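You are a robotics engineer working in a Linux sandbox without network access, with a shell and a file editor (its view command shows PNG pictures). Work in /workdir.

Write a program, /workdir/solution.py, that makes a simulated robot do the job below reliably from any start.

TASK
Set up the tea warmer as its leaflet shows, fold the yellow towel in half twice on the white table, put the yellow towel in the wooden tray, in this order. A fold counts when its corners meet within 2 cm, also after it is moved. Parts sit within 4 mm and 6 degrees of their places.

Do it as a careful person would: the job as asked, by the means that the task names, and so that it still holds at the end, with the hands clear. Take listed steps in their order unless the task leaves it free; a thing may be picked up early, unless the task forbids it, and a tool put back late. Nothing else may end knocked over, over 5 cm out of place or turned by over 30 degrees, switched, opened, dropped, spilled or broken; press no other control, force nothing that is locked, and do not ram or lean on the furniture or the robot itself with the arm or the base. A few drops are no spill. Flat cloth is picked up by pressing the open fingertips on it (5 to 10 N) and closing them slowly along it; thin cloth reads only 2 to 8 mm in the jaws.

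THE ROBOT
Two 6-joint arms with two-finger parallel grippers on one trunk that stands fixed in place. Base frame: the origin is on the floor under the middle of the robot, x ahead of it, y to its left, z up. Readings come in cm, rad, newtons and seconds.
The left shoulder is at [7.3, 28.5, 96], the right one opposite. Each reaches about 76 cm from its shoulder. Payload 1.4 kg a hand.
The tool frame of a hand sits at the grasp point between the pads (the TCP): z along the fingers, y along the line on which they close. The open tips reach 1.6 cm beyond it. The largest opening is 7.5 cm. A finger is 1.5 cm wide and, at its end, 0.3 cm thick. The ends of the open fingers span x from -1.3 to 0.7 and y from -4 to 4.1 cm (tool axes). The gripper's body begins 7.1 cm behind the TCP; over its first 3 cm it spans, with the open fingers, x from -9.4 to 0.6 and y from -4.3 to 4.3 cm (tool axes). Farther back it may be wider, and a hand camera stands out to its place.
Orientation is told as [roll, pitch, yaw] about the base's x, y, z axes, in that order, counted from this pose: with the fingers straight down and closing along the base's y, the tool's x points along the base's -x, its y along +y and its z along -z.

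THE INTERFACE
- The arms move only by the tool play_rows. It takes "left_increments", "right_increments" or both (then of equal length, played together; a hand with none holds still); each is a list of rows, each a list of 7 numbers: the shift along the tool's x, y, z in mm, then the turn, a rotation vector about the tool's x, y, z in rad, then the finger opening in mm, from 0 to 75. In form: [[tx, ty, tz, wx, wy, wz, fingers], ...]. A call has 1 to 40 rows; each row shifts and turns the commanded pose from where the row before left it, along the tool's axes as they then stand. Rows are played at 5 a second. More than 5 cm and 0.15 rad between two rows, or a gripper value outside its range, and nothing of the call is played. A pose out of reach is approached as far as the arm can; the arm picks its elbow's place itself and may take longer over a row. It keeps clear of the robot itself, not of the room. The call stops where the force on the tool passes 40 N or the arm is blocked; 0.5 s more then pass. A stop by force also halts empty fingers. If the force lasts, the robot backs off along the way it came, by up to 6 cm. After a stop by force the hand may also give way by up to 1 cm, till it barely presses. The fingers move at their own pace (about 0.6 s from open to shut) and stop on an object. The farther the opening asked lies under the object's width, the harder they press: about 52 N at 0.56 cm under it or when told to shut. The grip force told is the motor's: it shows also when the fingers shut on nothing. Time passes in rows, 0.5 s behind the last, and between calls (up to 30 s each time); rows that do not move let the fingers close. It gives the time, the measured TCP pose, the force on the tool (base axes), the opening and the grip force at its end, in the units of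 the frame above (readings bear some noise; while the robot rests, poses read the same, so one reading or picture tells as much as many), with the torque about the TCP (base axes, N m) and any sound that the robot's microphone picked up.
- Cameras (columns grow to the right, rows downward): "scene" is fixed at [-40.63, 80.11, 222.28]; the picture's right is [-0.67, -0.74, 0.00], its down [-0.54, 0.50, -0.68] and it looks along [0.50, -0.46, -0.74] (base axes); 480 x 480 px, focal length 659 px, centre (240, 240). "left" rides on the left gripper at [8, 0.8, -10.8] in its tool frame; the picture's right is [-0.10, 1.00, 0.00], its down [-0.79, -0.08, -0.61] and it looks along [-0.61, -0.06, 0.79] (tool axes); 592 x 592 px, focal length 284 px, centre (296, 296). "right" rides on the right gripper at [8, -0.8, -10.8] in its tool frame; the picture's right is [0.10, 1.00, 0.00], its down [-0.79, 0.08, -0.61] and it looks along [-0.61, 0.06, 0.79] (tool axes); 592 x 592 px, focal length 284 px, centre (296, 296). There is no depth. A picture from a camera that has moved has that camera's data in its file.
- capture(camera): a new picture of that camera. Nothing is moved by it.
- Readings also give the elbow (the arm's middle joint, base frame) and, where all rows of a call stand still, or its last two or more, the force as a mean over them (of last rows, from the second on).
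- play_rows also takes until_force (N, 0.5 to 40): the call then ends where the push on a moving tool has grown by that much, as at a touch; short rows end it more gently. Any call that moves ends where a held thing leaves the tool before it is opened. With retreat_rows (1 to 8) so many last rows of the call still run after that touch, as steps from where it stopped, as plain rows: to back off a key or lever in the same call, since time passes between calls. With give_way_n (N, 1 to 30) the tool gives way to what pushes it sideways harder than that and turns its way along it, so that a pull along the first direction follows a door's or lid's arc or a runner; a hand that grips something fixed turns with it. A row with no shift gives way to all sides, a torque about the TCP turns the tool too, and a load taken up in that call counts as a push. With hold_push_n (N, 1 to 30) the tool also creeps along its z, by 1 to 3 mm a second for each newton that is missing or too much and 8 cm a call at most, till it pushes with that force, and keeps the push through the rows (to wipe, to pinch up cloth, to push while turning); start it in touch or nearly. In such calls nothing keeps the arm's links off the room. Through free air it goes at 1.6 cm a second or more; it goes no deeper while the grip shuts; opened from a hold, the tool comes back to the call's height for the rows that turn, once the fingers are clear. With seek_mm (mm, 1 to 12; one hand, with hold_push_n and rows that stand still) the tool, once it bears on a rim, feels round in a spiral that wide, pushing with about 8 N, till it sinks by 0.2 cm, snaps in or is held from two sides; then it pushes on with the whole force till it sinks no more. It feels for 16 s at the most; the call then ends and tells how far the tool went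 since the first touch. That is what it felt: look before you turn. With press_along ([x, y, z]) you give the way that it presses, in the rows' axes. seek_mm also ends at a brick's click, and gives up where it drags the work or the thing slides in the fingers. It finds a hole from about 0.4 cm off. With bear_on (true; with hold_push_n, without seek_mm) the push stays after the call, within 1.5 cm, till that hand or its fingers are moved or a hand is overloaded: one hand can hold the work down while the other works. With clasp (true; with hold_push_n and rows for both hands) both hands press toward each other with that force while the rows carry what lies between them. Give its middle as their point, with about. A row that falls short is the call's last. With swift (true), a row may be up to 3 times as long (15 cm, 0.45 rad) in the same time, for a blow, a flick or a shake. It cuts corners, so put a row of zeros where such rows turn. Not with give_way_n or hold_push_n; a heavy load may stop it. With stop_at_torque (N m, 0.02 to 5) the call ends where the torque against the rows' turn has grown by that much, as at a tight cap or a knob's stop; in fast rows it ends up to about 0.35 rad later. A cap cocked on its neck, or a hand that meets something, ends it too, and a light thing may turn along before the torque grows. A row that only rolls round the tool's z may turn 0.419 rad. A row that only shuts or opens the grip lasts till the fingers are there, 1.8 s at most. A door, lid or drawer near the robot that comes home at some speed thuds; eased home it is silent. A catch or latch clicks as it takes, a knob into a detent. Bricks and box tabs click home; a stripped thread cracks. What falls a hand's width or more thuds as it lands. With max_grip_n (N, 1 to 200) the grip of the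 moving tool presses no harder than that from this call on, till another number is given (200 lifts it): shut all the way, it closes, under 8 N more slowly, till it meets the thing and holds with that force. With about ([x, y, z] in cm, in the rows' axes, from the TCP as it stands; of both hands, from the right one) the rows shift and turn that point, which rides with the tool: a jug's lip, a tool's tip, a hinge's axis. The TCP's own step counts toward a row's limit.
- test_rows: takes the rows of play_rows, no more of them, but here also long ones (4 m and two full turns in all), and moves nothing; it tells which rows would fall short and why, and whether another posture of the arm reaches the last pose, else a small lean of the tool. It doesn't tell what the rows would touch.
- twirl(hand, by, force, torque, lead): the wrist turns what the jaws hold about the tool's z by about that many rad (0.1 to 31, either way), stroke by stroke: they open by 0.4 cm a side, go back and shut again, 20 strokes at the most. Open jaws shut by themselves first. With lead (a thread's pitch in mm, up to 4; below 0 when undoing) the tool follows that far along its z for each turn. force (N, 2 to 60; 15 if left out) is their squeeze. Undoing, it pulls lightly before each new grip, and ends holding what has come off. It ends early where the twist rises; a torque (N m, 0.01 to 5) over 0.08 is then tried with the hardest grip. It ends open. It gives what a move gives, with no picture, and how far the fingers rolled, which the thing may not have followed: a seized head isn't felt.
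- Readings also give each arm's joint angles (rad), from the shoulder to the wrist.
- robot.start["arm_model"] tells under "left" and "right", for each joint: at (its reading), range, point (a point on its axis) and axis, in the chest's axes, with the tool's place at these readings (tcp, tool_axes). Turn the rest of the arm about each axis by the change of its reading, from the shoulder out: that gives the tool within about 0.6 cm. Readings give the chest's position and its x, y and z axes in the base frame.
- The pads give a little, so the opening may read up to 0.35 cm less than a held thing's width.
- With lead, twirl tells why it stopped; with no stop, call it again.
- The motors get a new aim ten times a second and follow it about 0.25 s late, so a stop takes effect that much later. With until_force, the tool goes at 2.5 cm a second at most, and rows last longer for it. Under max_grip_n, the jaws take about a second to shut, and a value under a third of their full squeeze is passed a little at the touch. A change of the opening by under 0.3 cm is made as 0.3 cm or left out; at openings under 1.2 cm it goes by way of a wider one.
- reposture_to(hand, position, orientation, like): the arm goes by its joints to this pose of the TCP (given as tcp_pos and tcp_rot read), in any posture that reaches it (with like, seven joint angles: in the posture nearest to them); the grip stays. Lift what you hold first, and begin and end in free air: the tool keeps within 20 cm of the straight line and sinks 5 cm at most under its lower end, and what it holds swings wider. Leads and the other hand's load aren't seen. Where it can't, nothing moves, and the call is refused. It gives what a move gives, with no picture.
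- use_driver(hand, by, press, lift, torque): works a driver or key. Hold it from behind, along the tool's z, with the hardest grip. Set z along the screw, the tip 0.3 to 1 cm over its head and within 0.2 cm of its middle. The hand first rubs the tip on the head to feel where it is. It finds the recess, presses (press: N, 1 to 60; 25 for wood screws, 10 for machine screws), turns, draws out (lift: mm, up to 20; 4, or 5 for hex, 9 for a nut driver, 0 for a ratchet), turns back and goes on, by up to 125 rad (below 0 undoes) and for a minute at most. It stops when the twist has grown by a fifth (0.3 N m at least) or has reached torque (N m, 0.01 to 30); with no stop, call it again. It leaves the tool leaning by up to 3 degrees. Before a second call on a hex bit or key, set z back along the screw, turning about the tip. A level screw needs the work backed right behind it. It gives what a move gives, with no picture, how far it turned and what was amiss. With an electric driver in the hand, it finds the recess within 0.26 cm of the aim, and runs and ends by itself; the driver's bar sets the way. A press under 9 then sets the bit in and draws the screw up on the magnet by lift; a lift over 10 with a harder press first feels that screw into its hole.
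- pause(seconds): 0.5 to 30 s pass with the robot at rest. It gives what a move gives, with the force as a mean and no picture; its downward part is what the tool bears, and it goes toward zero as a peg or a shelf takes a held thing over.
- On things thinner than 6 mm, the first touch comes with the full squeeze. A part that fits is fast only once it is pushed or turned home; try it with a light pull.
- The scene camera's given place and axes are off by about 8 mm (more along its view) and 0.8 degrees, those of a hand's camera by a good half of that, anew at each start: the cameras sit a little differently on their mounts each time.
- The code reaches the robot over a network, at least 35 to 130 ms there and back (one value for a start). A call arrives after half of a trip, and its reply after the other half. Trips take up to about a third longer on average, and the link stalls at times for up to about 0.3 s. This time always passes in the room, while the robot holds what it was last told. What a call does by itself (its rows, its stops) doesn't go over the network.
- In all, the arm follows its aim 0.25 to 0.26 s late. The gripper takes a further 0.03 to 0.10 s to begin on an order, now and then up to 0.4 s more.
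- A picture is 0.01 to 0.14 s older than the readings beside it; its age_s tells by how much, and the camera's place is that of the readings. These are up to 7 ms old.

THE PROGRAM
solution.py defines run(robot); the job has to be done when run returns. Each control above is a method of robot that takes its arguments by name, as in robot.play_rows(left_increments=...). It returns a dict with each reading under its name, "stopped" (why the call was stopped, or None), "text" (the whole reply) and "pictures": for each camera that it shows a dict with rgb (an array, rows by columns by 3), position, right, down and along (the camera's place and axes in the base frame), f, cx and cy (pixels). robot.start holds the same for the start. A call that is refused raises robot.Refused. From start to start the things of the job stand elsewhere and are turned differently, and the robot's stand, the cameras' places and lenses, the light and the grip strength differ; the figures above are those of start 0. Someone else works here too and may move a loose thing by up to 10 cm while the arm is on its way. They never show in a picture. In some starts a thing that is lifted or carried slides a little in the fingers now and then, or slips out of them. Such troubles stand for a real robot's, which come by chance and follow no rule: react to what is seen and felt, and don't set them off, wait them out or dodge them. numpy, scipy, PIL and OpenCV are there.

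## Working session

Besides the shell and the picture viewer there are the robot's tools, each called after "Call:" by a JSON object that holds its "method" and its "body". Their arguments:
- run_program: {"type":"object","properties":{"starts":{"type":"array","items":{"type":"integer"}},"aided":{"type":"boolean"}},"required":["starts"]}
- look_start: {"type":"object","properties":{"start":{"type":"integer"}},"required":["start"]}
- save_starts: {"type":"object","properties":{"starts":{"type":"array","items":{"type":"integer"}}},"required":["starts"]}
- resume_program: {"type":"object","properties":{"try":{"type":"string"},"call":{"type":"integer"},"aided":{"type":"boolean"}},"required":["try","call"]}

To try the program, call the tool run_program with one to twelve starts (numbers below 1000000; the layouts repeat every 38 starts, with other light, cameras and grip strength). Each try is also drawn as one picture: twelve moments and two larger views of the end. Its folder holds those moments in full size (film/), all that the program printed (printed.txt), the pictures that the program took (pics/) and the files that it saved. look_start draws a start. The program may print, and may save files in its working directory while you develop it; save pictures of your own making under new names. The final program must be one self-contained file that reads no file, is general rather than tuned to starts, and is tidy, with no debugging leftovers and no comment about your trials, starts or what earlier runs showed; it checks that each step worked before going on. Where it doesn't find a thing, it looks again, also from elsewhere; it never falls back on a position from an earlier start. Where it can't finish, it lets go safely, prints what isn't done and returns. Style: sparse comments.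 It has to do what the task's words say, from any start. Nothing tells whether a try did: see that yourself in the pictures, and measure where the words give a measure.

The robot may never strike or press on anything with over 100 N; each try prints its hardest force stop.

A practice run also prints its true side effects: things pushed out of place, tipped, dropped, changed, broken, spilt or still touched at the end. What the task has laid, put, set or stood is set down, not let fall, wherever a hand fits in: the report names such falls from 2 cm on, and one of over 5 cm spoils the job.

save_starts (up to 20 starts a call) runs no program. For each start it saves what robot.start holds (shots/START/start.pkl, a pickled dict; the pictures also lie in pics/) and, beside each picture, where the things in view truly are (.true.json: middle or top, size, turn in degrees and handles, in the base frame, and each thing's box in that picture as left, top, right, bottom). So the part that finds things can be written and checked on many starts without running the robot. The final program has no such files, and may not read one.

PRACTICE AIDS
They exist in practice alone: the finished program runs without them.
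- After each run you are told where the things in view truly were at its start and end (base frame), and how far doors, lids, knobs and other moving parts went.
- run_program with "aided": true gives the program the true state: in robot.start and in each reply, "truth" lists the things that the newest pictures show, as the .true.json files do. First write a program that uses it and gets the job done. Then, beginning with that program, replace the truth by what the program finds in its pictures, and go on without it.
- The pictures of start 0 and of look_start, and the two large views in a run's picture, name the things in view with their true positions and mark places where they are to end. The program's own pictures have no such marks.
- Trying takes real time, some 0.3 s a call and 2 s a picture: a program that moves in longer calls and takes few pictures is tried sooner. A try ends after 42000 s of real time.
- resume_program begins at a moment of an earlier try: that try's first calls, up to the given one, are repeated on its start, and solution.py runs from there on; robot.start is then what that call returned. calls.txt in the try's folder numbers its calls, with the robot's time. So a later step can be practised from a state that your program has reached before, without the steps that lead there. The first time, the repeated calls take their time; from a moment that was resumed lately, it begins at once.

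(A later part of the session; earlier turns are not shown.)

```bash
cd /workdir && cat src/e_tea.py
```

```text
# ---------------------------------------------------------------- the tea warmer

# In the leaflet's order: what a part goes on and how high over that; the gripped width, the fingertips' height on the
# part and their distance from its axis; spare opening, grip force and the hand's best lean.
Step = namedtuple('Step', 'base seat width tip back spare force lean')
STEPS = {
    'tealight': Step('warmer', 0.6, 3.8, 0.65, 0.0, 1.4, 14, 15),
    'grate': Step('warmer', 4.2, 4.64, 0.25, 0.0, 1.2, 35, 15),
    'teapot': Step('warmer', 5.38, 1.2, 5.5, 6.1, 2.0, 200, 28),
    'ginger': Step('teapot', 0.5, 2.14, 0.8, 0.0, 1.4, 10, 18),
    'infuser': Step('teapot', 3.0, 6.4, 5.25, 0.0, 1.1, 20, 15),
    'ball': Step('infuser', 0.15, 3.2, 1.05, 0.0, 1.3, 7, 18),
    'lid': Step('infuser', 5.2, 2.24, 2.5, 0.0, 1.6, 25, 15),
}
CONTENTS = ('ginger', 'ball')
# How far the soft arm shifts a part, outward and to the left, as its seat takes the load, and again as the fingers open.
CREEP = {'teapot': (0.075, -0.05, 0.0), 'infuser': (-0.025, 0.0, 0.0), 'lid': (0.035, 0.0, 0.0)}
SEARCH_POSES = [(36, -36, 99, 0, 15), (28, -42, 97, -10, 5), (30, -22, 96, 15, 8), (44, -46, 96, -20, 25),
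                (27, -58, 96, -25, 5), (44, -22, 96, 20, 25), (24, -28, 95, 0, 0), (28, -6, 95, 30, 8),
                (42, -60, 94, -35, 25), (42, -6, 94, 35, 25)]
FINGERTIP = np.array([0.65, 0.0, 1.57])
FREE_YAWS = np.arange(-90.0, 91, 10)
QUARTERS = np.array([-90.0, 0, 90])


def grip_pose(origin, step, yaw, lean):
    tip = origin + UP * step.tip - heading(yaw) * (step.back + max(0.15, 0.65 * (1 - lean / 35)))
    return aim(tip - aim(0, yaw, lean)[:3, :3] @ FINGERTIP, yaw, lean)


def upright(p, yaw):
    return pose(p, turn(UP * np.radians(yaw)))


class TeaWarmer:
    def __init__(self, worker):
        self.worker, self.world, self.things, self.arm = worker, worker.world, worker.things, worker.right
        self.warmer = self.things['warmer']
        self.loose = [self.things[name] for name in ('teapot', 'warmer', 'grate', 'lid', 'tealight', 'ball', 'infuser', 'ginger')]
        self.placed, self.riders = [], {}

    # -- finding

    def missing(self):
        return [thing for thing in self.loose if thing.pose is None]

    def search(self, view, thing, needed):
        far = 72 if self.warmer.pose is None else min(72, self.warmer.pose[0, 3] + 13)
        found = self.world.find(view, self.arm, thing, (18, -78), (far, 14), TABLE + 0.3 * (thing.name == 'ball'), needed)
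        if found and thing is self.warmer:
            for rider, T in self.riders.items():
                self.world.put(rider, thing.pose @ T, ON_TABLE, self.arm)
            self.riders = {}
        return found

    def look(self, *watched):
        """Takes a picture; loose parts that are no longer where they were are searched for anew."""
        view = self.worker.look(self.arm, *watched)
        for thing in self.loose:
            former = thing.pose
            doubtful = (thing in view.lost and thing.holder is None and former[2, 3] < TABLE + 3
                        and (thing in watched or view.sizes[thing] > 40))
            if doubtful and thing is self.warmer:
                if any(view.met.get(rider, 0) > 0.65 for rider in self.placed):
                    continue
                base = upright(former[:3, 3], wrap(yaw_of(former) + 45, 90) - 45)
                self.riders = {rider: inv(base) @ rider.pose for rider in self.placed if rider.pose is not None}
                for rider in self.riders:
                    rider.pose = None
            urgent = former is None or thing in (*watched, self.warmer)
            if (doubtful or former is None) and not self.search(view, thing, 0.42 if urgent else 0.7) and not urgent:
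                thing.pose = former
            if doubtful:  # dev
                log('   LOST', thing.name, former[:2, 3], None if thing.pose is None else thing.pose[:2, 3])
        ball, dish = self.things['ball'], self.things['dish']
        if ball.pose is not None and ball.holder is None and (dish.pose is None or norm((ball.pose - dish.pose)[:2, 3]) < 2):
            dish.pose = pose(np.r_[ball.pose[:2, 3], TABLE])
        return view

    def survey(self, least=0):
        for count, (x, y, z, yaw, lean) in enumerate(SEARCH_POSES * 2):
            if count >= least and not self.missing():
                return
            self.worker.travel(self.arm, aim((x, y, z - 4 * (count >= len(SEARCH_POSES))), yaw, lean))
            self.look()
        if self.missing():
            raise Failed('cannot find the ' + ', '.join(thing.name for thing in self.missing()))

    def study(self, thing, yaws):
        """Close views that settle how a part is turned."""
        for yaw in yaws:
            self.survey()
            self.worker.travel(self.arm, self.worker.viewpoint(self.arm, thing.pose[:3, 3] + 5 * UP, 22 if thing is self.warmer else 26, yaw))
            view = self.look(thing)
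            if thing.pose is not None:
                others = [T for T in self.world.turns(view, self.arm, thing) if abs(wrap(yaw_of(T) - yaw_of(thing.pose), thing.symmetry)) > 3]
                if others:
                    self.world.best_of(view, self.arm, thing, others, keep=True)
                log('   study', thing.name, round(yaw_of(thing.pose), 1), [round(yaw_of(T), 1) for T in others])

    # -- planning

    def goal(self, thing):
        """The part's seat, as near to the warmer's axis as its play there allows."""
        step = STEPS[thing.name]
        base = self.things[step.base].pose[:3, 3]
        miss = (self.warmer.pose[:3, 3] - base) * [1, 1, 0]
        return base + unit(miss) * min(norm(miss), 0.14) + UP * step.seat

    def creep(self, thing):
        return turn(UP * np.radians(self.arm.bearing(self.warmer.pose[:3, 3]))) @ CREEP.get(thing.name, np.zeros(3))

    def offset(self, thing):
        """From its place: x, y, z, turn and tilt."""
        turned = wrap(yaw_of(thing.place) - yaw_of(self.warmer.pose), 90) if thing.symmetry else 0.0
        return np.r_[thing.place[:3, 3] - self.goal(thing), turned, tilt_of(thing.place)]

    def merits(self, thing, at, yaws, lean, spare, skip):
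        """How good each yaw of the hand is for holding the part there; negative where it would touch or not reach."""
        arm, step = self.arm, STEPS[thing.name]
        poses = [grip_pose(at, step, yaw, lean) for yaw in yaws]
        room = np.minimum(arm.room(poses), arm.room([raised(T, 5) for T in poses]) + 0.03)
        clear = np.min([self.world.clearance([raised(T, h) for T in poses], step.width + spare, skip) for h in (0, 2, 4)], axis=0)
        return (1 + np.minimum(clear, 1.5) + 8 * np.minimum(clear - 0.5, 0) + 4 * np.minimum(room, 0.2) - 20 * (room < 0.03)
                - abs(yaws - arm.bearing(at) / 2) / 150 - abs(lean - step.lean) / 60 + 3 * np.minimum(arm.body_room(poses) - 1, 0))

    def grips(self, thing):
        """Merit, yaw and lean of the ways to pick the part, best first."""
        step, own = STEPS[thing.name], yaw_of(thing.pose)
        yaws = {'grate': wrap(own + 45, 90) + QUARTERS, 'teapot': wrap(np.array([own + 180]))}.get(thing.name, FREE_YAWS)
        leans = range(20, 41, 5) if step.back else range(-10, 46, 5)
        return sorted(((merit, yaw, lean) for lean in leans for yaw, merit in
                       zip(yaws, self.merits(thing, thing.pose[:3, 3], yaws, lean, step.spare, [thing]))), reverse=True)

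    def access(self, pot, yaw):
        """The merit of picking the worst placed of the remaining parts once the pot stands on the warmer."""
        actual, pot.pose = pot.pose, upright(self.goal(pot), yaw)
        near = [thing for thing in self.loose if thing not in (pot, self.warmer) and norm((thing.pose - pot.pose)[:2, 3]) < 18]
        merit = min([self.grips(thing)[0][0] for thing in near] + [2.5])
        pot.pose = actual
        return merit

    def plan(self, thing):
        """Chooses the hand's yaw for picking, its yaw for placing and its lean."""
        step, base_yaw, own_yaw = STEPS[thing.name], yaw_of(self.warmer.pose), yaw_of(thing.pose)
        at = self.goal(thing) + UP * 4 * (thing.name in CONTENTS)
        plans, known, access = [], {}, {}
        for merit, yaw, lean in self.grips(thing)[:50]:
            yaws = wrap(yaw + base_yaw - own_yaw, 90) + QUARTERS if thing.symmetry else FREE_YAWS
            if (lean, round(yaws[0])) not in known:
                known[lean, round(yaws[0])] = self.merits(thing, at, yaws, lean, 0.6, [thing, self.warmer, *self.placed])
            total = np.minimum(merit, known[lean, round(yaws[0])])
            total += (total > 0) * (merit + known[lean, round(yaws[0])] - abs(yaws - yaw) / 300)
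            for i in np.flatnonzero(total > 0) if step.back else ():
                if i not in access:
                    access[i] = self.access(thing, yaws[i] + 180)
                total[i] += 3 * max(access[i], 0) + 0.4 * (yaws[i] > 0)
            plans.append((total.max(), yaw, yaws[total.argmax()], lean))
        for merit, yaw, place_yaw, lean in sorted(plans, reverse=True):
            log('   plan', thing.name, round(merit, 2), np.array([yaw, place_yaw, lean]), access or '')
            if merit > 0 and self.worker.reaches(self.arm, grip_pose(thing.pose[:3, 3], step, yaw, lean)):
                return yaw, place_yaw, lean
        raise Failed('no room to grip the ' + thing.name)

    # -- handling

    def pick(self, thing, yaw, lean):
        """Grips and lifts the part; false if it has moved away or was missed."""
        worker, arm, step = self.worker, self.arm, STEPS[thing.name]
        planned = thing.pose
        arm.opening = min(7.5, step.width + step.spare)

        def target(height):
            turned = wrap(yaw_of(thing.pose) - yaw_of(planned)) if thing.symmetry else 0
            return raised(grip_pose(thing.pose[:3, 3], step, yaw + turned, lean), height)

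        worker.travel(arm, arm.within_reach([target(6)])[0])
        for height in (2.5, 0.9, 0.0, None):
            self.look(thing)
            if self.missing() or norm((thing.pose - planned)[:3, 3]) > 1.0 or height is None and arm.pose[2, 3] > target(0.6)[2, 3]:
                worker.lift(arm, 4)
                return False
            if height is not None:
                worker.move(arm, target(height), 1.0)
            if not height:
                worker.settle(arm, target(0), 0.25)
        log('   at grip', gap(arm.pose, target(0))[:3])
        worker.jaws(arm, 0, 0, 0, max_grip_n=step.force)
        log('   gripped', arm.width)
        if abs(arm.width - step.width + 0.1) > (0.7 if thing.name in CONTENTS else 0.45):
            worker.jaws(arm, min(7.5, step.width + step.spare))
            worker.lift(arm, 4)
            return False
        arm.held, arm.thing = arm.width, thing
        self.world.hold(thing, arm)
        thing.pose = shifted(thing.pose, [0, -apply(thing.pose, (step.back, 0, step.tip))[1], 0])
        self.look(thing)
        arm.load, arm.load_at = 0.35 * (thing.name == 'teapot'), apply(thing.pose, 4 * UP)
        up = arm.within_reach([raised(arm.pose, 2.0)])[0]
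        for _ in range(3 if arm.load else 1):
            worker.move(arm, up, 0.6)
        return True

    def hand_for(self, thing, yaw, height):
        """The tool pose that holds the part level, that high over its place."""
        place, tool = thing.place, self.arm.pose
        level = turn(np.cross(place[:3, 2], UP)) if thing.name not in CONTENTS else np.eye(3)
        swing = yaw - hand_yaw(tool)
        if thing.symmetry:
            swing += wrap(yaw_of(self.warmer.pose) - yaw_of(place) - swing, 90)
        R = turn(UP * np.radians(swing)) @ level @ tool[:3, :3]
        return pose(self.goal(thing) - 2 * self.creep(thing) + UP * height - R @ thing.pose[:3, 3], R)

    def watch(self, thing):
        """Looks at the held part and at what it goes on."""
        self.look(thing, self.things[STEPS[thing.name].base])
        if self.warmer.pose is None:
            raise Moved
        return self.offset(thing)

    def align(self, thing, yaw, height):
        self.worker.move(self.arm, self.hand_for(thing, yaw, height + 0.7), 1.0)
        for _ in range(5):
            offset = self.watch(thing)
            log('   hover', offset)
            fine = 0.25 if thing.name in CONTENTS else 0.1
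            if norm((offset[:3] + 2 * self.creep(thing))[:2]) < fine and abs(offset[3]) < 0.8 and offset[2] < height + 0.25:
                return
            self.worker.settle(self.arm, self.hand_for(thing, yaw, height), 0.8 * fine, 0.25, 3)

    def centre_infuser(self, lid, yaw):
        """The infuser has some play in the pot; the half inserted lid draws it toward the middle."""
        infuser, play = self.things['infuser'], 0.33
        for _ in range(3):
            miss = self.offset(infuser)[:3] * [1, 1, 0]
            if norm(miss) < 0.17:
                return
            self.worker.move(self.arm, self.hand_for(lid, yaw, 0.35), 0.3, until_force=7)
            if self.watch(lid)[2] < 0.65:
                shift = (self.goal(infuser) - self.goal(lid) + 2 * self.creep(lid) - play * unit(miss)) * [1, 1, 0]
                self.worker.move(self.arm, shifted(self.hand_for(lid, yaw, self.offset(lid)[2]), shift), 0.2)
                self.watch(lid)
                drawn = max(0.0, (infuser.pose - lid.place)[:3, 3] @ unit(miss) - play)
                infuser.pose = shifted(infuser.pose, -drawn * unit(miss))
                log('   drawn', miss[:2], round(drawn, 2), self.offset(lid)); log_truth(self.worker.robot, self.worker)
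                self.worker.move(self.arm, self.hand_for(lid, yaw, self.offset(lid)[2]), 0.2)
                self.watch(lid)
                log('   back', self.offset(lid))

    def put_down(self, thing, yaw):
        worker, arm, step = self.worker, self.arm, STEPS[thing.name]
        entry = max(0.0, self.things[step.base].height - step.seat)
        opening = min(7.5, step.width + 0.6)
        self.look(thing)
        self.survey()
        worker.travel(arm, arm.within_reach([self.hand_for(thing, yaw, entry + 2)])[0])
        self.watch(thing)
        for _ in range(4):
            hover = 0.8 if thing.name == 'tealight' else entry + 0.4
            self.align(thing, yaw, hover)
            if thing.name == 'lid':
                self.centre_infuser(thing, yaw)
            heights = np.arange(0, 7, 0.1)
            seated = self.hand_for(thing, yaw, 0)
            room = self.world.clearance([raised(seated, h) for h in heights], opening, [thing], fingers=FINGER[::3])
            drop = max(heights[room < (0.25 if thing.name in CONTENTS else 0.08)] + 0.1, default=0.0)
            for height in np.linspace(drop or -0.1, hover, int((hover - drop) / 2) + 2)[-2::-1]:
                stopped = worker.move(arm, self.hand_for(thing, yaw, height), 0.3, until_force=7)
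                offset = self.watch(thing)
                if stopped:
                    break
            if (drop + 0.4 if drop else 0.2) < offset[2] < drop + 1.0:
                worker.move(arm, self.hand_for(thing, yaw, drop + 0.15 if drop else -0.15), 0.2, until_force=7)
                offset = self.watch(thing)
            log('   down', offset, 'drop', drop, stopped)
            if offset[2] < drop + (0.75 if drop else 0.22) and (drop or norm((offset[:3] + self.creep(thing))[:2]) < 0.22):
                break
        rest = upright(np.r_[thing.place[:2, 3], self.goal(thing)[2]], yaw_of(thing.place))
        worker.jaws(arm, opening, opening)
        arm.load = 0.0
        self.world.put(thing, rest, (0.2, 0.2, 0.2, 0.03, 0.03, 0.02), arm)
        if thing.name in CONTENTS:
            worker.jaws(arm, opening, 1.5)
            thing.pose = None
        self.loose.remove(thing)
        self.placed.append(thing)
        worker.lift(arm, max(entry - drop, 0) + 4, 1.0)

    def deliver(self, thing, yaw):
        """Puts the held part in its place, or else brings it back."""
        source, trouble = self.arm.pose, Failed('cannot keep track of the warmer')
        for _ in range(3):
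            try:
                return self.put_down(thing, yaw)
            except Moved:
                log('! warmer moved')
                continue
            except Failed as error:
                trouble = error
                break
        self.worker.travel(self.arm, source)
        raise trouble

    def sits(self, thing, yaws=(None, 0, -30)):
        """Whether any of the views shows the part in its place; if none shows it at all, it counts as lost."""
        slant, seen = 5, False
        if thing.name == 'lid':  # it stands out from the pot only when seen from the side
            self.things['infuser'].covered, yaws, slant = True, (30, 0, -30, 50), 38
        across = 0.28 if thing is self.placed[-1] is self.things['teapot'] else 0.6  # seats centre the other parts
        askew = 4 if thing is self.placed[-1] else 12  # under the pot, the warmer's notches hardly show
        for yaw in yaws:
            if yaw is not None:
                self.survey()
                self.worker.travel(self.arm, self.worker.viewpoint(self.arm, thing.pose[:3, 3] + UP * thing.height, 18, yaw, slant))
            if self.look(thing).met.get(thing, 0) > 0.55 and not self.missing():
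                offset, seen = abs(self.offset(thing)), True
                log('   PLACED', thing.name, self.offset(thing))
                if norm(offset[:2]) < across and offset[2] < 0.35 and offset[3] < askew and offset[4] < 5.5:
                    return True
            else:  # dev
                log('! unseen', thing.name)
        self.things['infuser'].covered = False
        if not seen:
            thing.pose = None
        return False

    def place(self, thing):
        for _ in range(6):
            self.survey()
            if thing.name == 'teapot':
                self.study(thing, (0,))
                self.survey()
            self.things['infuser'].fixed = thing.name == 'lid'  # the lid will hide most of it
            yaw, place_yaw, lean = self.plan(thing)
            try:
                if not self.pick(thing, yaw, lean):
                    continue
                self.deliver(thing, place_yaw)
            except Slipped:
                log('   SLIPPED', thing.name, self.offset(thing))
                fell_in = thing.name in CONTENTS and self.warmer.pose is not None and norm(self.offset(thing)[:2]) < 1.2
                self.arm.held, self.arm.thing, self.arm.load, thing.pose, thing.holder = None, None, 0.0, None, None
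                self.worker.lift(self.arm, 7)
                if not fell_in:
                    continue
                self.loose.remove(thing)
                self.placed.append(thing)
            if thing.name in CONTENTS:
                if self.sits(self.things[STEPS[thing.name].base]):
                    return
                raise Failed('the %s has shifted' % STEPS[thing.name].base)
            if self.sits(thing):
                return
            log('! not seated', thing.name)
            self.placed.remove(thing)
            self.loose.append(thing)
        raise Failed('the %s is not in its place' % thing.name)

    def set_up(self):
        self.survey(3)
        self.study(self.warmer, (-30, 30))
        for name in STEPS:
            log('== step', name)
            self.place(self.things[name])
            log_truth(self.worker.robot, self.worker)
        for thing in self.placed + [self.warmer]:
            thing.fixed = True
        self.worker.park(self.arm)

    def check(self):
        self.arm.opening = 7.5
        for name in ('teapot', 'lid'):
            if not self.sits(self.things[name], (0, -30, 30)):
                raise Failed('the %s has shifted' % name)
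```

```bash
cd /workdir && cat src/a_core.py src/d_motion.py
```

```text
"""Sets up the tea warmer, folds the towel twice and lays it in the tray. Lengths are in cm."""
from collections import namedtuple
from itertools import product

import cv2
import numpy as np
from scipy import ndimage
from scipy.interpolate import CubicSpline
from scipy.spatial import ConvexHull, cKDTree
from scipy.spatial.transform import Rotation as Rot

TABLE = 74.0  # the world frame is tied to the table top; the hand cameras find how far off the arms read it
UP = np.array([0.0, 0.0, 1.0])
DOWNWARD = np.diag([-1.0, 1.0, -1.0])
norm = np.linalg.norm


class Failed(Exception):
    pass


class Slipped(Exception):
    pass


class Moved(Exception):
    pass


# ---------------------------------------------------------------- poses

def pose(p, R=np.eye(3)):
    T = np.eye(4)
    T[:3, :3], T[:3, 3] = R, p
    return T


def turn(v):
    return Rot.from_rotvec(v).as_matrix()


def turn_of(R):
    return Rot.from_matrix(R).as_rotvec()


def apply(T, X):
    return np.asarray(X, float) @ T[:3, :3].T + T[:3, 3]


def inv(T):
    return pose(-T[:3, :3].T @ T[:3, 3], T[:3, :3].T)


def nudged(T, e):
    """T shifted by e[:3] and turned about its own origin by e[3:], in base axes."""
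    return pose(T[:3, 3] + e[:3], turn(e[3:]) @ T[:3, :3])


def shifted(T, d):
    return pose(T[:3, 3] + d, T[:3, :3])


def gap(A, B):
    """The nudge that takes A to B."""
    return np.r_[B[:3, 3] - A[:3, 3], turn_of(B[:3, :3] @ A[:3, :3].T)]


def raised(T, dz):
    return shifted(T, UP * dz)


def between(A, B, step=2.5):
    g = gap(A, B)
    n = int(max(norm(g[:3]) / step, norm(g[3:]) / 0.2)) + 1
    return [nudged(A, g * (i + 1) / n) for i in range(n)]


def aim(p, yaw=0.0, lean=0.0, roll=0.0):
    """Tool pose in degrees; lean tips the fingers away from the hand's camera."""
    return pose(p, Rot.from_euler('xyz', [roll, -lean, yaw], degrees=True).as_matrix() @ DOWNWARD)


def yaw_of(T):
    return np.degrees(np.arctan2(T[1, 0], T[0, 0]))


def hand_yaw(T):
    return np.degrees(np.arctan2(-T[0, 1], T[1, 1]))


def tilt_of(T):
    return np.degrees(np.arccos(min(1.0, T[2, 2])))


def wrap(angle, period=360.0):
    return (angle + period / 2) % period - period / 2


def heading(yaw):
    return np.array([np.cos(np.radians(yaw)), np.sin(np.radians(yaw)), 0.0])


def unit(v):
    return v / np.maximum(norm(v, axis=-1, keepdims=True), 1e-9)


# ---------------------------------------------------------------- arms

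class Arm:
    """Kinematics of one arm, and a linear model of how far the tool lies from its reading."""

    MASSES = (1.0, 0.8, 0.4, 0.75)
    # Spread of: joint offsets, joint sag per N m, base tilt, tool offset, base shift, and what is left over at a posture.
    SPREAD = np.r_[np.radians([0.5, 1.2, 1.2, 4.5, 2.5, 3.5, 0.01, 0.1, 0.2, 0.6, 0.8, 0.1, 0.3, 0.4]),
                   [0.15] * 3, np.radians([0.7, 0.5, 0.3]), 0.25, 0.25, 0.35, [0.1] * 3, np.radians([0.25] * 3)]

    def __init__(self, start, side):
        model = start['arm_model'][side]
        self.side = side
        self.sign = 1.0 if side == 'left' else -1.0
        self.joints = [j for j, (low, high) in enumerate(model['range']) if high > low]
        chest = pose(start['chest position'], np.array(start['chest axes']).T)
        self.at = np.array(model['at'])[self.joints]
        self.low, self.high = np.array(model['range'])[self.joints].T
        self.axes = unit(np.array(model['axis'])[self.joints]) @ chest[:3, :3].T
        self.points = apply(chest, np.array(model['point'])[self.joints])
        self.tool = chest @ pose(model['tcp'], turn(turn_of(np.array(model['tool_axes']).T)))
        self.opening, self.held, self.thing = 7.5, None, None
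        self.load, self.load_at = 0.0, np.zeros(3)
        self.errors = np.zeros(len(self.SPREAD))
        self.mount = self.white = None
        self.zero = np.zeros((6, len(self.SPREAD)))  # the arm reads its place best with the hand hanging ahead of the shoulder
        self.zero[:3, :14] = self.sensitivity(self.inverse([aim((38, 30 * self.sign, 88))])[0][0])[:3, :14]
        self.read(start)

    def read(self, reply):
        side = self.side
        self.q = np.array(reply[side + '_joint angles'])[self.joints]
        self.reading = pose(reply[side + '_tcp_pos'], Rot.from_euler('xyz', reply[side + '_tcp_rot']).as_matrix() @ DOWNWARD)
        self.force = np.array(reply[side + '_force'])
        self.width = reply[side + '_width']
        self.error_terms = self.sensitivity(self.q)

    @property
    def pose(self):
        return nudged(self.reading, self.error_terms @ self.errors)

    def persistence(self, q):
        """The share of the leftover error at the present posture that also holds at q."""
        return np.exp(-norm(q - self.q) / 0.5 - 0.02)

    def commands(self, poses):
        """The readings at which the tool truly has these poses."""
        postures = self.inverse([nudged(T, -self.error_terms @ self.errors) for T in poses])[0]
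        return [nudged(T, -self.sensitivity(q) @ np.r_[self.errors[:-6], self.errors[-6:] * self.persistence(q)])
                for T, q in zip(poses, postures)]

    def room(self, poses):
        return self.inverse([nudged(T, -self.error_terms @ self.errors) for T in poses])[1]

    def body_room(self, poses):
        """How far the camera and the hand's corners stay from the robot's own platform and shoulders."""
        marks = [(8, 0.8 * self.sign, -10.8), (0.6, 5, -8), (0.6, -5, -8)]
        X = abs(np.array([apply(nudged(T, -self.error_terms @ self.errors), marks) for T in poses]))
        platform = norm(np.maximum(X - [14.8, 44, 82.8], 0), axis=2)
        shoulder = norm(X[..., :2] - [6, 30], axis=2) - 4.4
        return (np.minimum(platform, shoulder) - [4.3, 2.7, 2.7]).min(1)

    def bearing(self, p):
        x, y = p[:2] - self.points[0, :2]
        return np.degrees(np.arctan2(y, x))

    def within_reach(self, poses, pivot=np.zeros(3)):
        """The poses, leant outward or inward as far as the arm needs."""
        poses = list(poses)
        for _ in range(10):
            leans = np.where(self.body_room(poses) < 0.3, -0.06, 0.08 * (self.room(poses) < 0.04))
            if not leans.any():
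                break
            axes = [heading(self.bearing(T[:3, 3]) * (lean > 0) - 90) * lean for T, lean in zip(poses, leans)]
            poses = [nudged(T @ pose(pivot), np.r_[0, 0, 0, axis]) @ pose(-pivot) for T, axis in zip(poses, axes)]
        return poses

    def forward(self, q):
        n = len(q)
        R, t = np.tile(np.eye(3), (n, 1, 1)), np.zeros((n, 3))
        axes, points = np.zeros((n, 6, 3)), np.zeros((n, 6, 3))
        for j, (a, p) in enumerate(zip(self.axes, self.points)):
            axes[:, j], points[:, j] = R @ a, R @ p + t
            R = R @ turn(np.outer(q[:, j] - self.at[j], a))
            t = points[:, j] - R @ p
        tcp = R @ self.tool[:3, 3] + t
        jacobian = np.concatenate([np.cross(axes, tcp[:, None] - points), axes], 2).transpose(0, 2, 1)
        return tcp, R @ self.tool[:3, :3], jacobian, axes, points

    def inverse(self, poses):
        """Joint angles for the poses, and the room (rad) left to the limits; negative when out of reach."""
        T = np.array(poses)
        offset = T[:, :2, 3] - self.points[0, :2]
        q = np.tile([0.0, 0.5, 1.4, 0.9, 1.57, 0.0], (len(T), 1))
        q[:, 0] = np.arctan2(offset[:, 1], offset[:, 0]) * self.axes[0, 2]
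        weight = np.repeat([0.1, 1.0], 3)
        for _ in range(22):
            tcp, R, J = self.forward(q)[:3]
            e = np.c_[T[:, :3, 3] - tcp, turn_of(T[:, :3, :3] @ R.transpose(0, 2, 1))] * weight
            J = J * weight[:, None]
            Jt = J.transpose(0, 2, 1)
            step = np.linalg.solve(Jt @ J + 0.003 * np.eye(6), Jt @ e[..., None])[..., 0]
            step /= np.maximum(1.0, abs(step).max(1, keepdims=True) / 0.4)
            q = np.clip(q + step, self.low - [0, 0, -0.1, 0.5, 0, 1.2], self.high + [0, 0, 0, 0.5, 0, 1.2])
        room = np.minimum(q - self.low - [0, 0, 0.2, 0, 0.3, 0], self.high - q - [0, 0, 0, 0, 0.3, 0]).min(1)
        return q, np.where(norm(e, axis=1) < 0.01, room, -1.0)

    def sensitivity(self, q):
        """Nudge of the true tool pose per unit of each error term."""
        tcp, R, J, axes, points = (v[0] for v in self.forward(q[None]))
        weights = zip(self.MASSES + (self.load,), (*points[2:5], points[5] + 4 * R[:, 2], tcp + R @ self.load_at), (2, 3, 4, 6, 6))
        torque = sum(m * 0.098 * (axes * np.cross(UP, x - points)).sum(1) * (np.arange(6) < k) for m, x, k in weights)
        tilts = np.c_[np.cross(np.eye(3)[:2], tcp - points[0]), np.eye(3)[:2]].T
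        return np.c_[J, J * torque, tilts, np.kron(np.eye(2), R), np.eye(6)[:, :3], np.eye(6)] - self.zero


def rows_between(start, stops, openings, counts):
    rows = []
    for stop, opening, n in zip(stops, openings, counts):
        R, step = start[:3, :3], gap(start, stop) / n
        for _ in range(n):
            rows.append([*map(float, R.T @ step[:3] * 10), *map(float, R.T @ step[3:]), float(opening * 10)])
            R = turn(step[3:]) @ R
        start = stop
    return rows


# ---------------------------------------------------------------- moving and looking

class Worker:
    def __init__(self, robot):
        self.robot = robot
        self.left, self.right = self.arms = [Arm(robot.start, side) for side in ('left', 'right')]
        self.world = World(self.arms)
        self.things = self.world.things

    def play(self, rows, **options):
        reply = self.robot.play_rows(**{arm.side + '_increments': r for arm, r in rows.items()}, **options)
        for arm in self.arms:
            before = arm.q
            arm.read(reply)
            if arm in rows:
                self.world.arm_moved(arm, before)
        stopped = reply['stopped'] or ('short' if len(rows) > 1 and 'out of reach' in reply['text'] else None)
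        if any(arm.held and (arm.width < 0.7 * arm.held or 'left the tool' in (stopped or '')) for arm in self.arms):
            raise Slipped
        return stopped

    def follow(self, paths, speed=4.0, **options):
        """Moves each arm through its list of poses, all in step. Gives the reason if the move was stopped."""
        paths = {arm: arm.commands(path) for arm, path in paths.items()}
        lengths = [[max(norm(g[:3]) / speed, norm(g[3:]) / min(0.12, 0.05 * speed)) for g in map(gap, [arm.reading] + path, path)]
                   for arm, path in paths.items()]
        counts = np.max(lengths, axis=0).astype(int) + 1
        rows = {arm: rows_between(arm.reading, path, [arm.opening] * len(path), counts) for arm, path in paths.items()}
        for first in range(0, counts.sum(), 40):
            stopped = self.play({arm: r[first:first + 40] for arm, r in rows.items()}, **options)
            if stopped:
                return stopped
        return None

    def reaches(self, arm, T):
        rows = rows_between(arm.reading, arm.commands([raised(T, 3), raised(T, -0.3)]), [arm.opening] * 2, [1, 1])
        return 'row 2' not in self.robot.test_rows(**{arm.side + '_increments': rows})['text']

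    def move(self, arm, T, speed=2.0, **options):
        return self.follow({arm: [T]}, speed, **options)

    def settle(self, arm, T, across=0.15, height=0.15, tries=4):
        """Trims the tool onto T. The last stretch always leads down, so that the joints' friction acts the same way."""
        for _ in range(tries):
            miss = gap(arm.pose, T)
            if norm(miss[:2]) < across and abs(miss[2]) < height and norm(miss[3:]) < 0.015:
                return
            bob = miss[2] > -0.5 and (miss[2] > height or norm(miss[:2]) > 0.25)
            self.follow({arm: [raised(T, 0.9), T] if bob else [T]}, 0.6)

    def lift(self, arm, height, speed=1.5):
        self.move(arm, arm.within_reach([raised(arm.pose, height)])[0], speed)

    def jaws(self, arm, *openings, **options):
        arm.opening, arm.held, arm.thing = openings[-1], None, None
        return self.play({arm: [[0, 0, 0, 0, 0, 0, float(10 * w)] for w in openings]}, **options)

    def travel(self, arm, T):
        """Goes up, across and down to T, no higher than needed to pass the parts."""
        start, opening, held = arm.pose, max(arm.opening, arm.width), arm.thing
        for height in max(start[2, 3], T[2, 3]) + np.arange(0, 24, 1.5):
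            over = [raised(start, height - start[2, 3]), raised(T, height - T[2, 3])]
            across = arm.within_reach(over[:1] + between(*over))
            if self.world.clearance(across, opening, held=held).min() > (2.4 if arm.load else 1.7):
                break
        path = across[:1] * 2 + across[2:-1:2] + across[-1:] * 2 + [T]
        self.follow({arm: path}, 2.5 if held else 4.9)
        log('   travel', arm.side, T[:3, 3], round(hand_yaw(T)), 'height', round(height, 1), 'miss', gap(arm.pose, T)[:3])

    def picture(self, arm):
        view = View(self.robot.capture(camera=arm.side)['pictures'][arm.side], arm.white)
        arm.white = view.white
        view.pose = arm.pose @ arm.mount
        return view

    def calibrate(self, arm):
        """Finds where the camera sits by the open fingers' outline, against other backgrounds if need be."""
        fits = []
        for yaw in (None, 0, -30, 30):
            if yaw is not None:
                self.park(arm, yaw)
            view = View(self.robot.capture(camera=arm.side)['pictures'][arm.side], None)
            fits.append(camera_mount(view, arm.reading, arm.width))
            log('   mount', arm.side, fits[-1][0][:3, 3], fits[-1][1])
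            if fits[-1][1] > 0.85:
                break
        arm.mount, arm.white = max(fits, key=lambda fit: fit[1])[0], view.white

    def look(self, arm, *watched):
        """Fits all known parts in a new picture. Watched parts may have shifted a little."""
        world, view = self.world, self.picture(arm)
        for thing in watched:
            world.loosen(thing, 0.12 * (not thing.fixed))
        before = world.snapshot()
        met = world.fit(view, arm, world.known(), rough=True)
        if sum(met[thing] < 0.45 and len(E) > 20 for thing, E in view.edges.items()) > 1:
            log('     doubt', {t.name: round(m, 2) for t, m in met.items()})
            world.restore(before)
            world.doubt(arm)
            before = world.snapshot()
            met = world.fit(view, arm, world.known(), rough=True)
        view.edges_before = view.edges  # dev
        view.sizes = {thing: len(E) for thing, E in view.edges.items()}
        view.lost = [thing for thing in met if met[thing] < (0.6 if thing in watched else 0.45)]
        if view.lost:
            world.restore(before)
            for thing in sorted(view.lost, key=view.sizes.get, reverse=True):
                if view.sizes[thing] < 20 or thing.fixed:
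                    continue
                world.loosen(thing, 0.8)
                share = world.fit(view, arm, world.trusted(view, thing), True).get(thing, 0)
                log('     wide', thing.name, round(met[thing], 2), round(share, 2))
                if share > 0.65:
                    view.lost.remove(thing)
                    found = thing.pose
                world.restore(before)
                if thing not in view.lost:
                    thing.pose = found
                    world.loosen(thing, 0.8)
                    before = world.snapshot()
            view.lost = [thing for thing in view.lost if met[thing] < 0.45]
            met = world.fit(view, arm, world.trusted(view))
        view.met = met
        debug_look(self, arm, view)
        return view

    def easiest(self, arm, poses, cost):
        cost = np.array(cost) + 1000 * (arm.room(poses) < 0.05) + 500 * (arm.body_room(poses) < 0.8)
        order = np.argsort(cost)[:30]
        cost[order] += 300 * (self.world.clearance([poses[i] for i in order], 7.5) < 1.5)
        return poses[order[cost[order].argmin()]]

    def viewpoint(self, arm, target, distance=24.0, yaw=0.0, slant=5):
        """A pose from which the hand's camera sees the target clear of the fingers."""
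        ahead = apply(arm.mount, distance * unit(np.array([0.0, -0.5, 1.0])))
        choices = [(y, lean) for y in range(-75, 76, 15) for lean in range(-10, 46, 5)]
        poses = [aim(target - aim(0, y, lean)[:3, :3] @ ahead, y, lean) for y, lean in choices]
        return self.easiest(arm, poses, [abs(y - yaw) / 4 + abs(lean - slant) for y, lean in choices])

    def overview(self, arm, points, yaw=0.0):
        """A pose from which the hand's camera sees all the points clear of the shut fingers, closely and steeply."""
        poses, cost = [], []
        for y, lean, distance, row in product(range(-60, 31, 15), range(0, 41, 10), range(22, 50, 4), (-0.5, -0.4, -0.3)):
            R = aim(0, y, lean)[:3, :3]
            T = pose(points.mean(0) - R @ apply(arm.mount, distance * unit(np.array([0.0, row, 1.0]))), R)
            X = apply(inv(T @ arm.mount), points)
            u, v = X[:, :2].T / X[:, 2]
            if T[2, 3] > TABLE + 8 and (T @ arm.mount)[0, 3] > 17:
                poses.append(T)
                outside = max(abs(u).max() - 0.9, -0.92 - v.min(), (v - 0.6 * abs(u)).max() + 0.17)
                cost.append(abs(y - yaw) / 4 + abs(lean - 10) / 4 + distance / 2 + (outside > 0) * (50 + 100 * outside))
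        return self.easiest(arm, poses, cost)

    def park(self, arm, yaw=0):
        self.travel(arm, aim((27, arm.sign * 40, 99), yaw * arm.sign, 10))

    def withdraw(self):
        """Sets down whatever is still held, and takes the hands away."""
        for arm in self.arms:
            if arm.opening == 0 and arm.width > 0.12:
                arm.held = None
                self.move(arm, raised(arm.pose, TABLE + 2 - arm.pose[2, 3]), 0.5, until_force=7)
                self.jaws(arm, *[min(7.5, arm.width + 1.5)] * 2)
            if arm.pose[2, 3] < TABLE + 20:
                self.lift(arm, 6)
        for arm in self.arms:
            self.park(arm)
```

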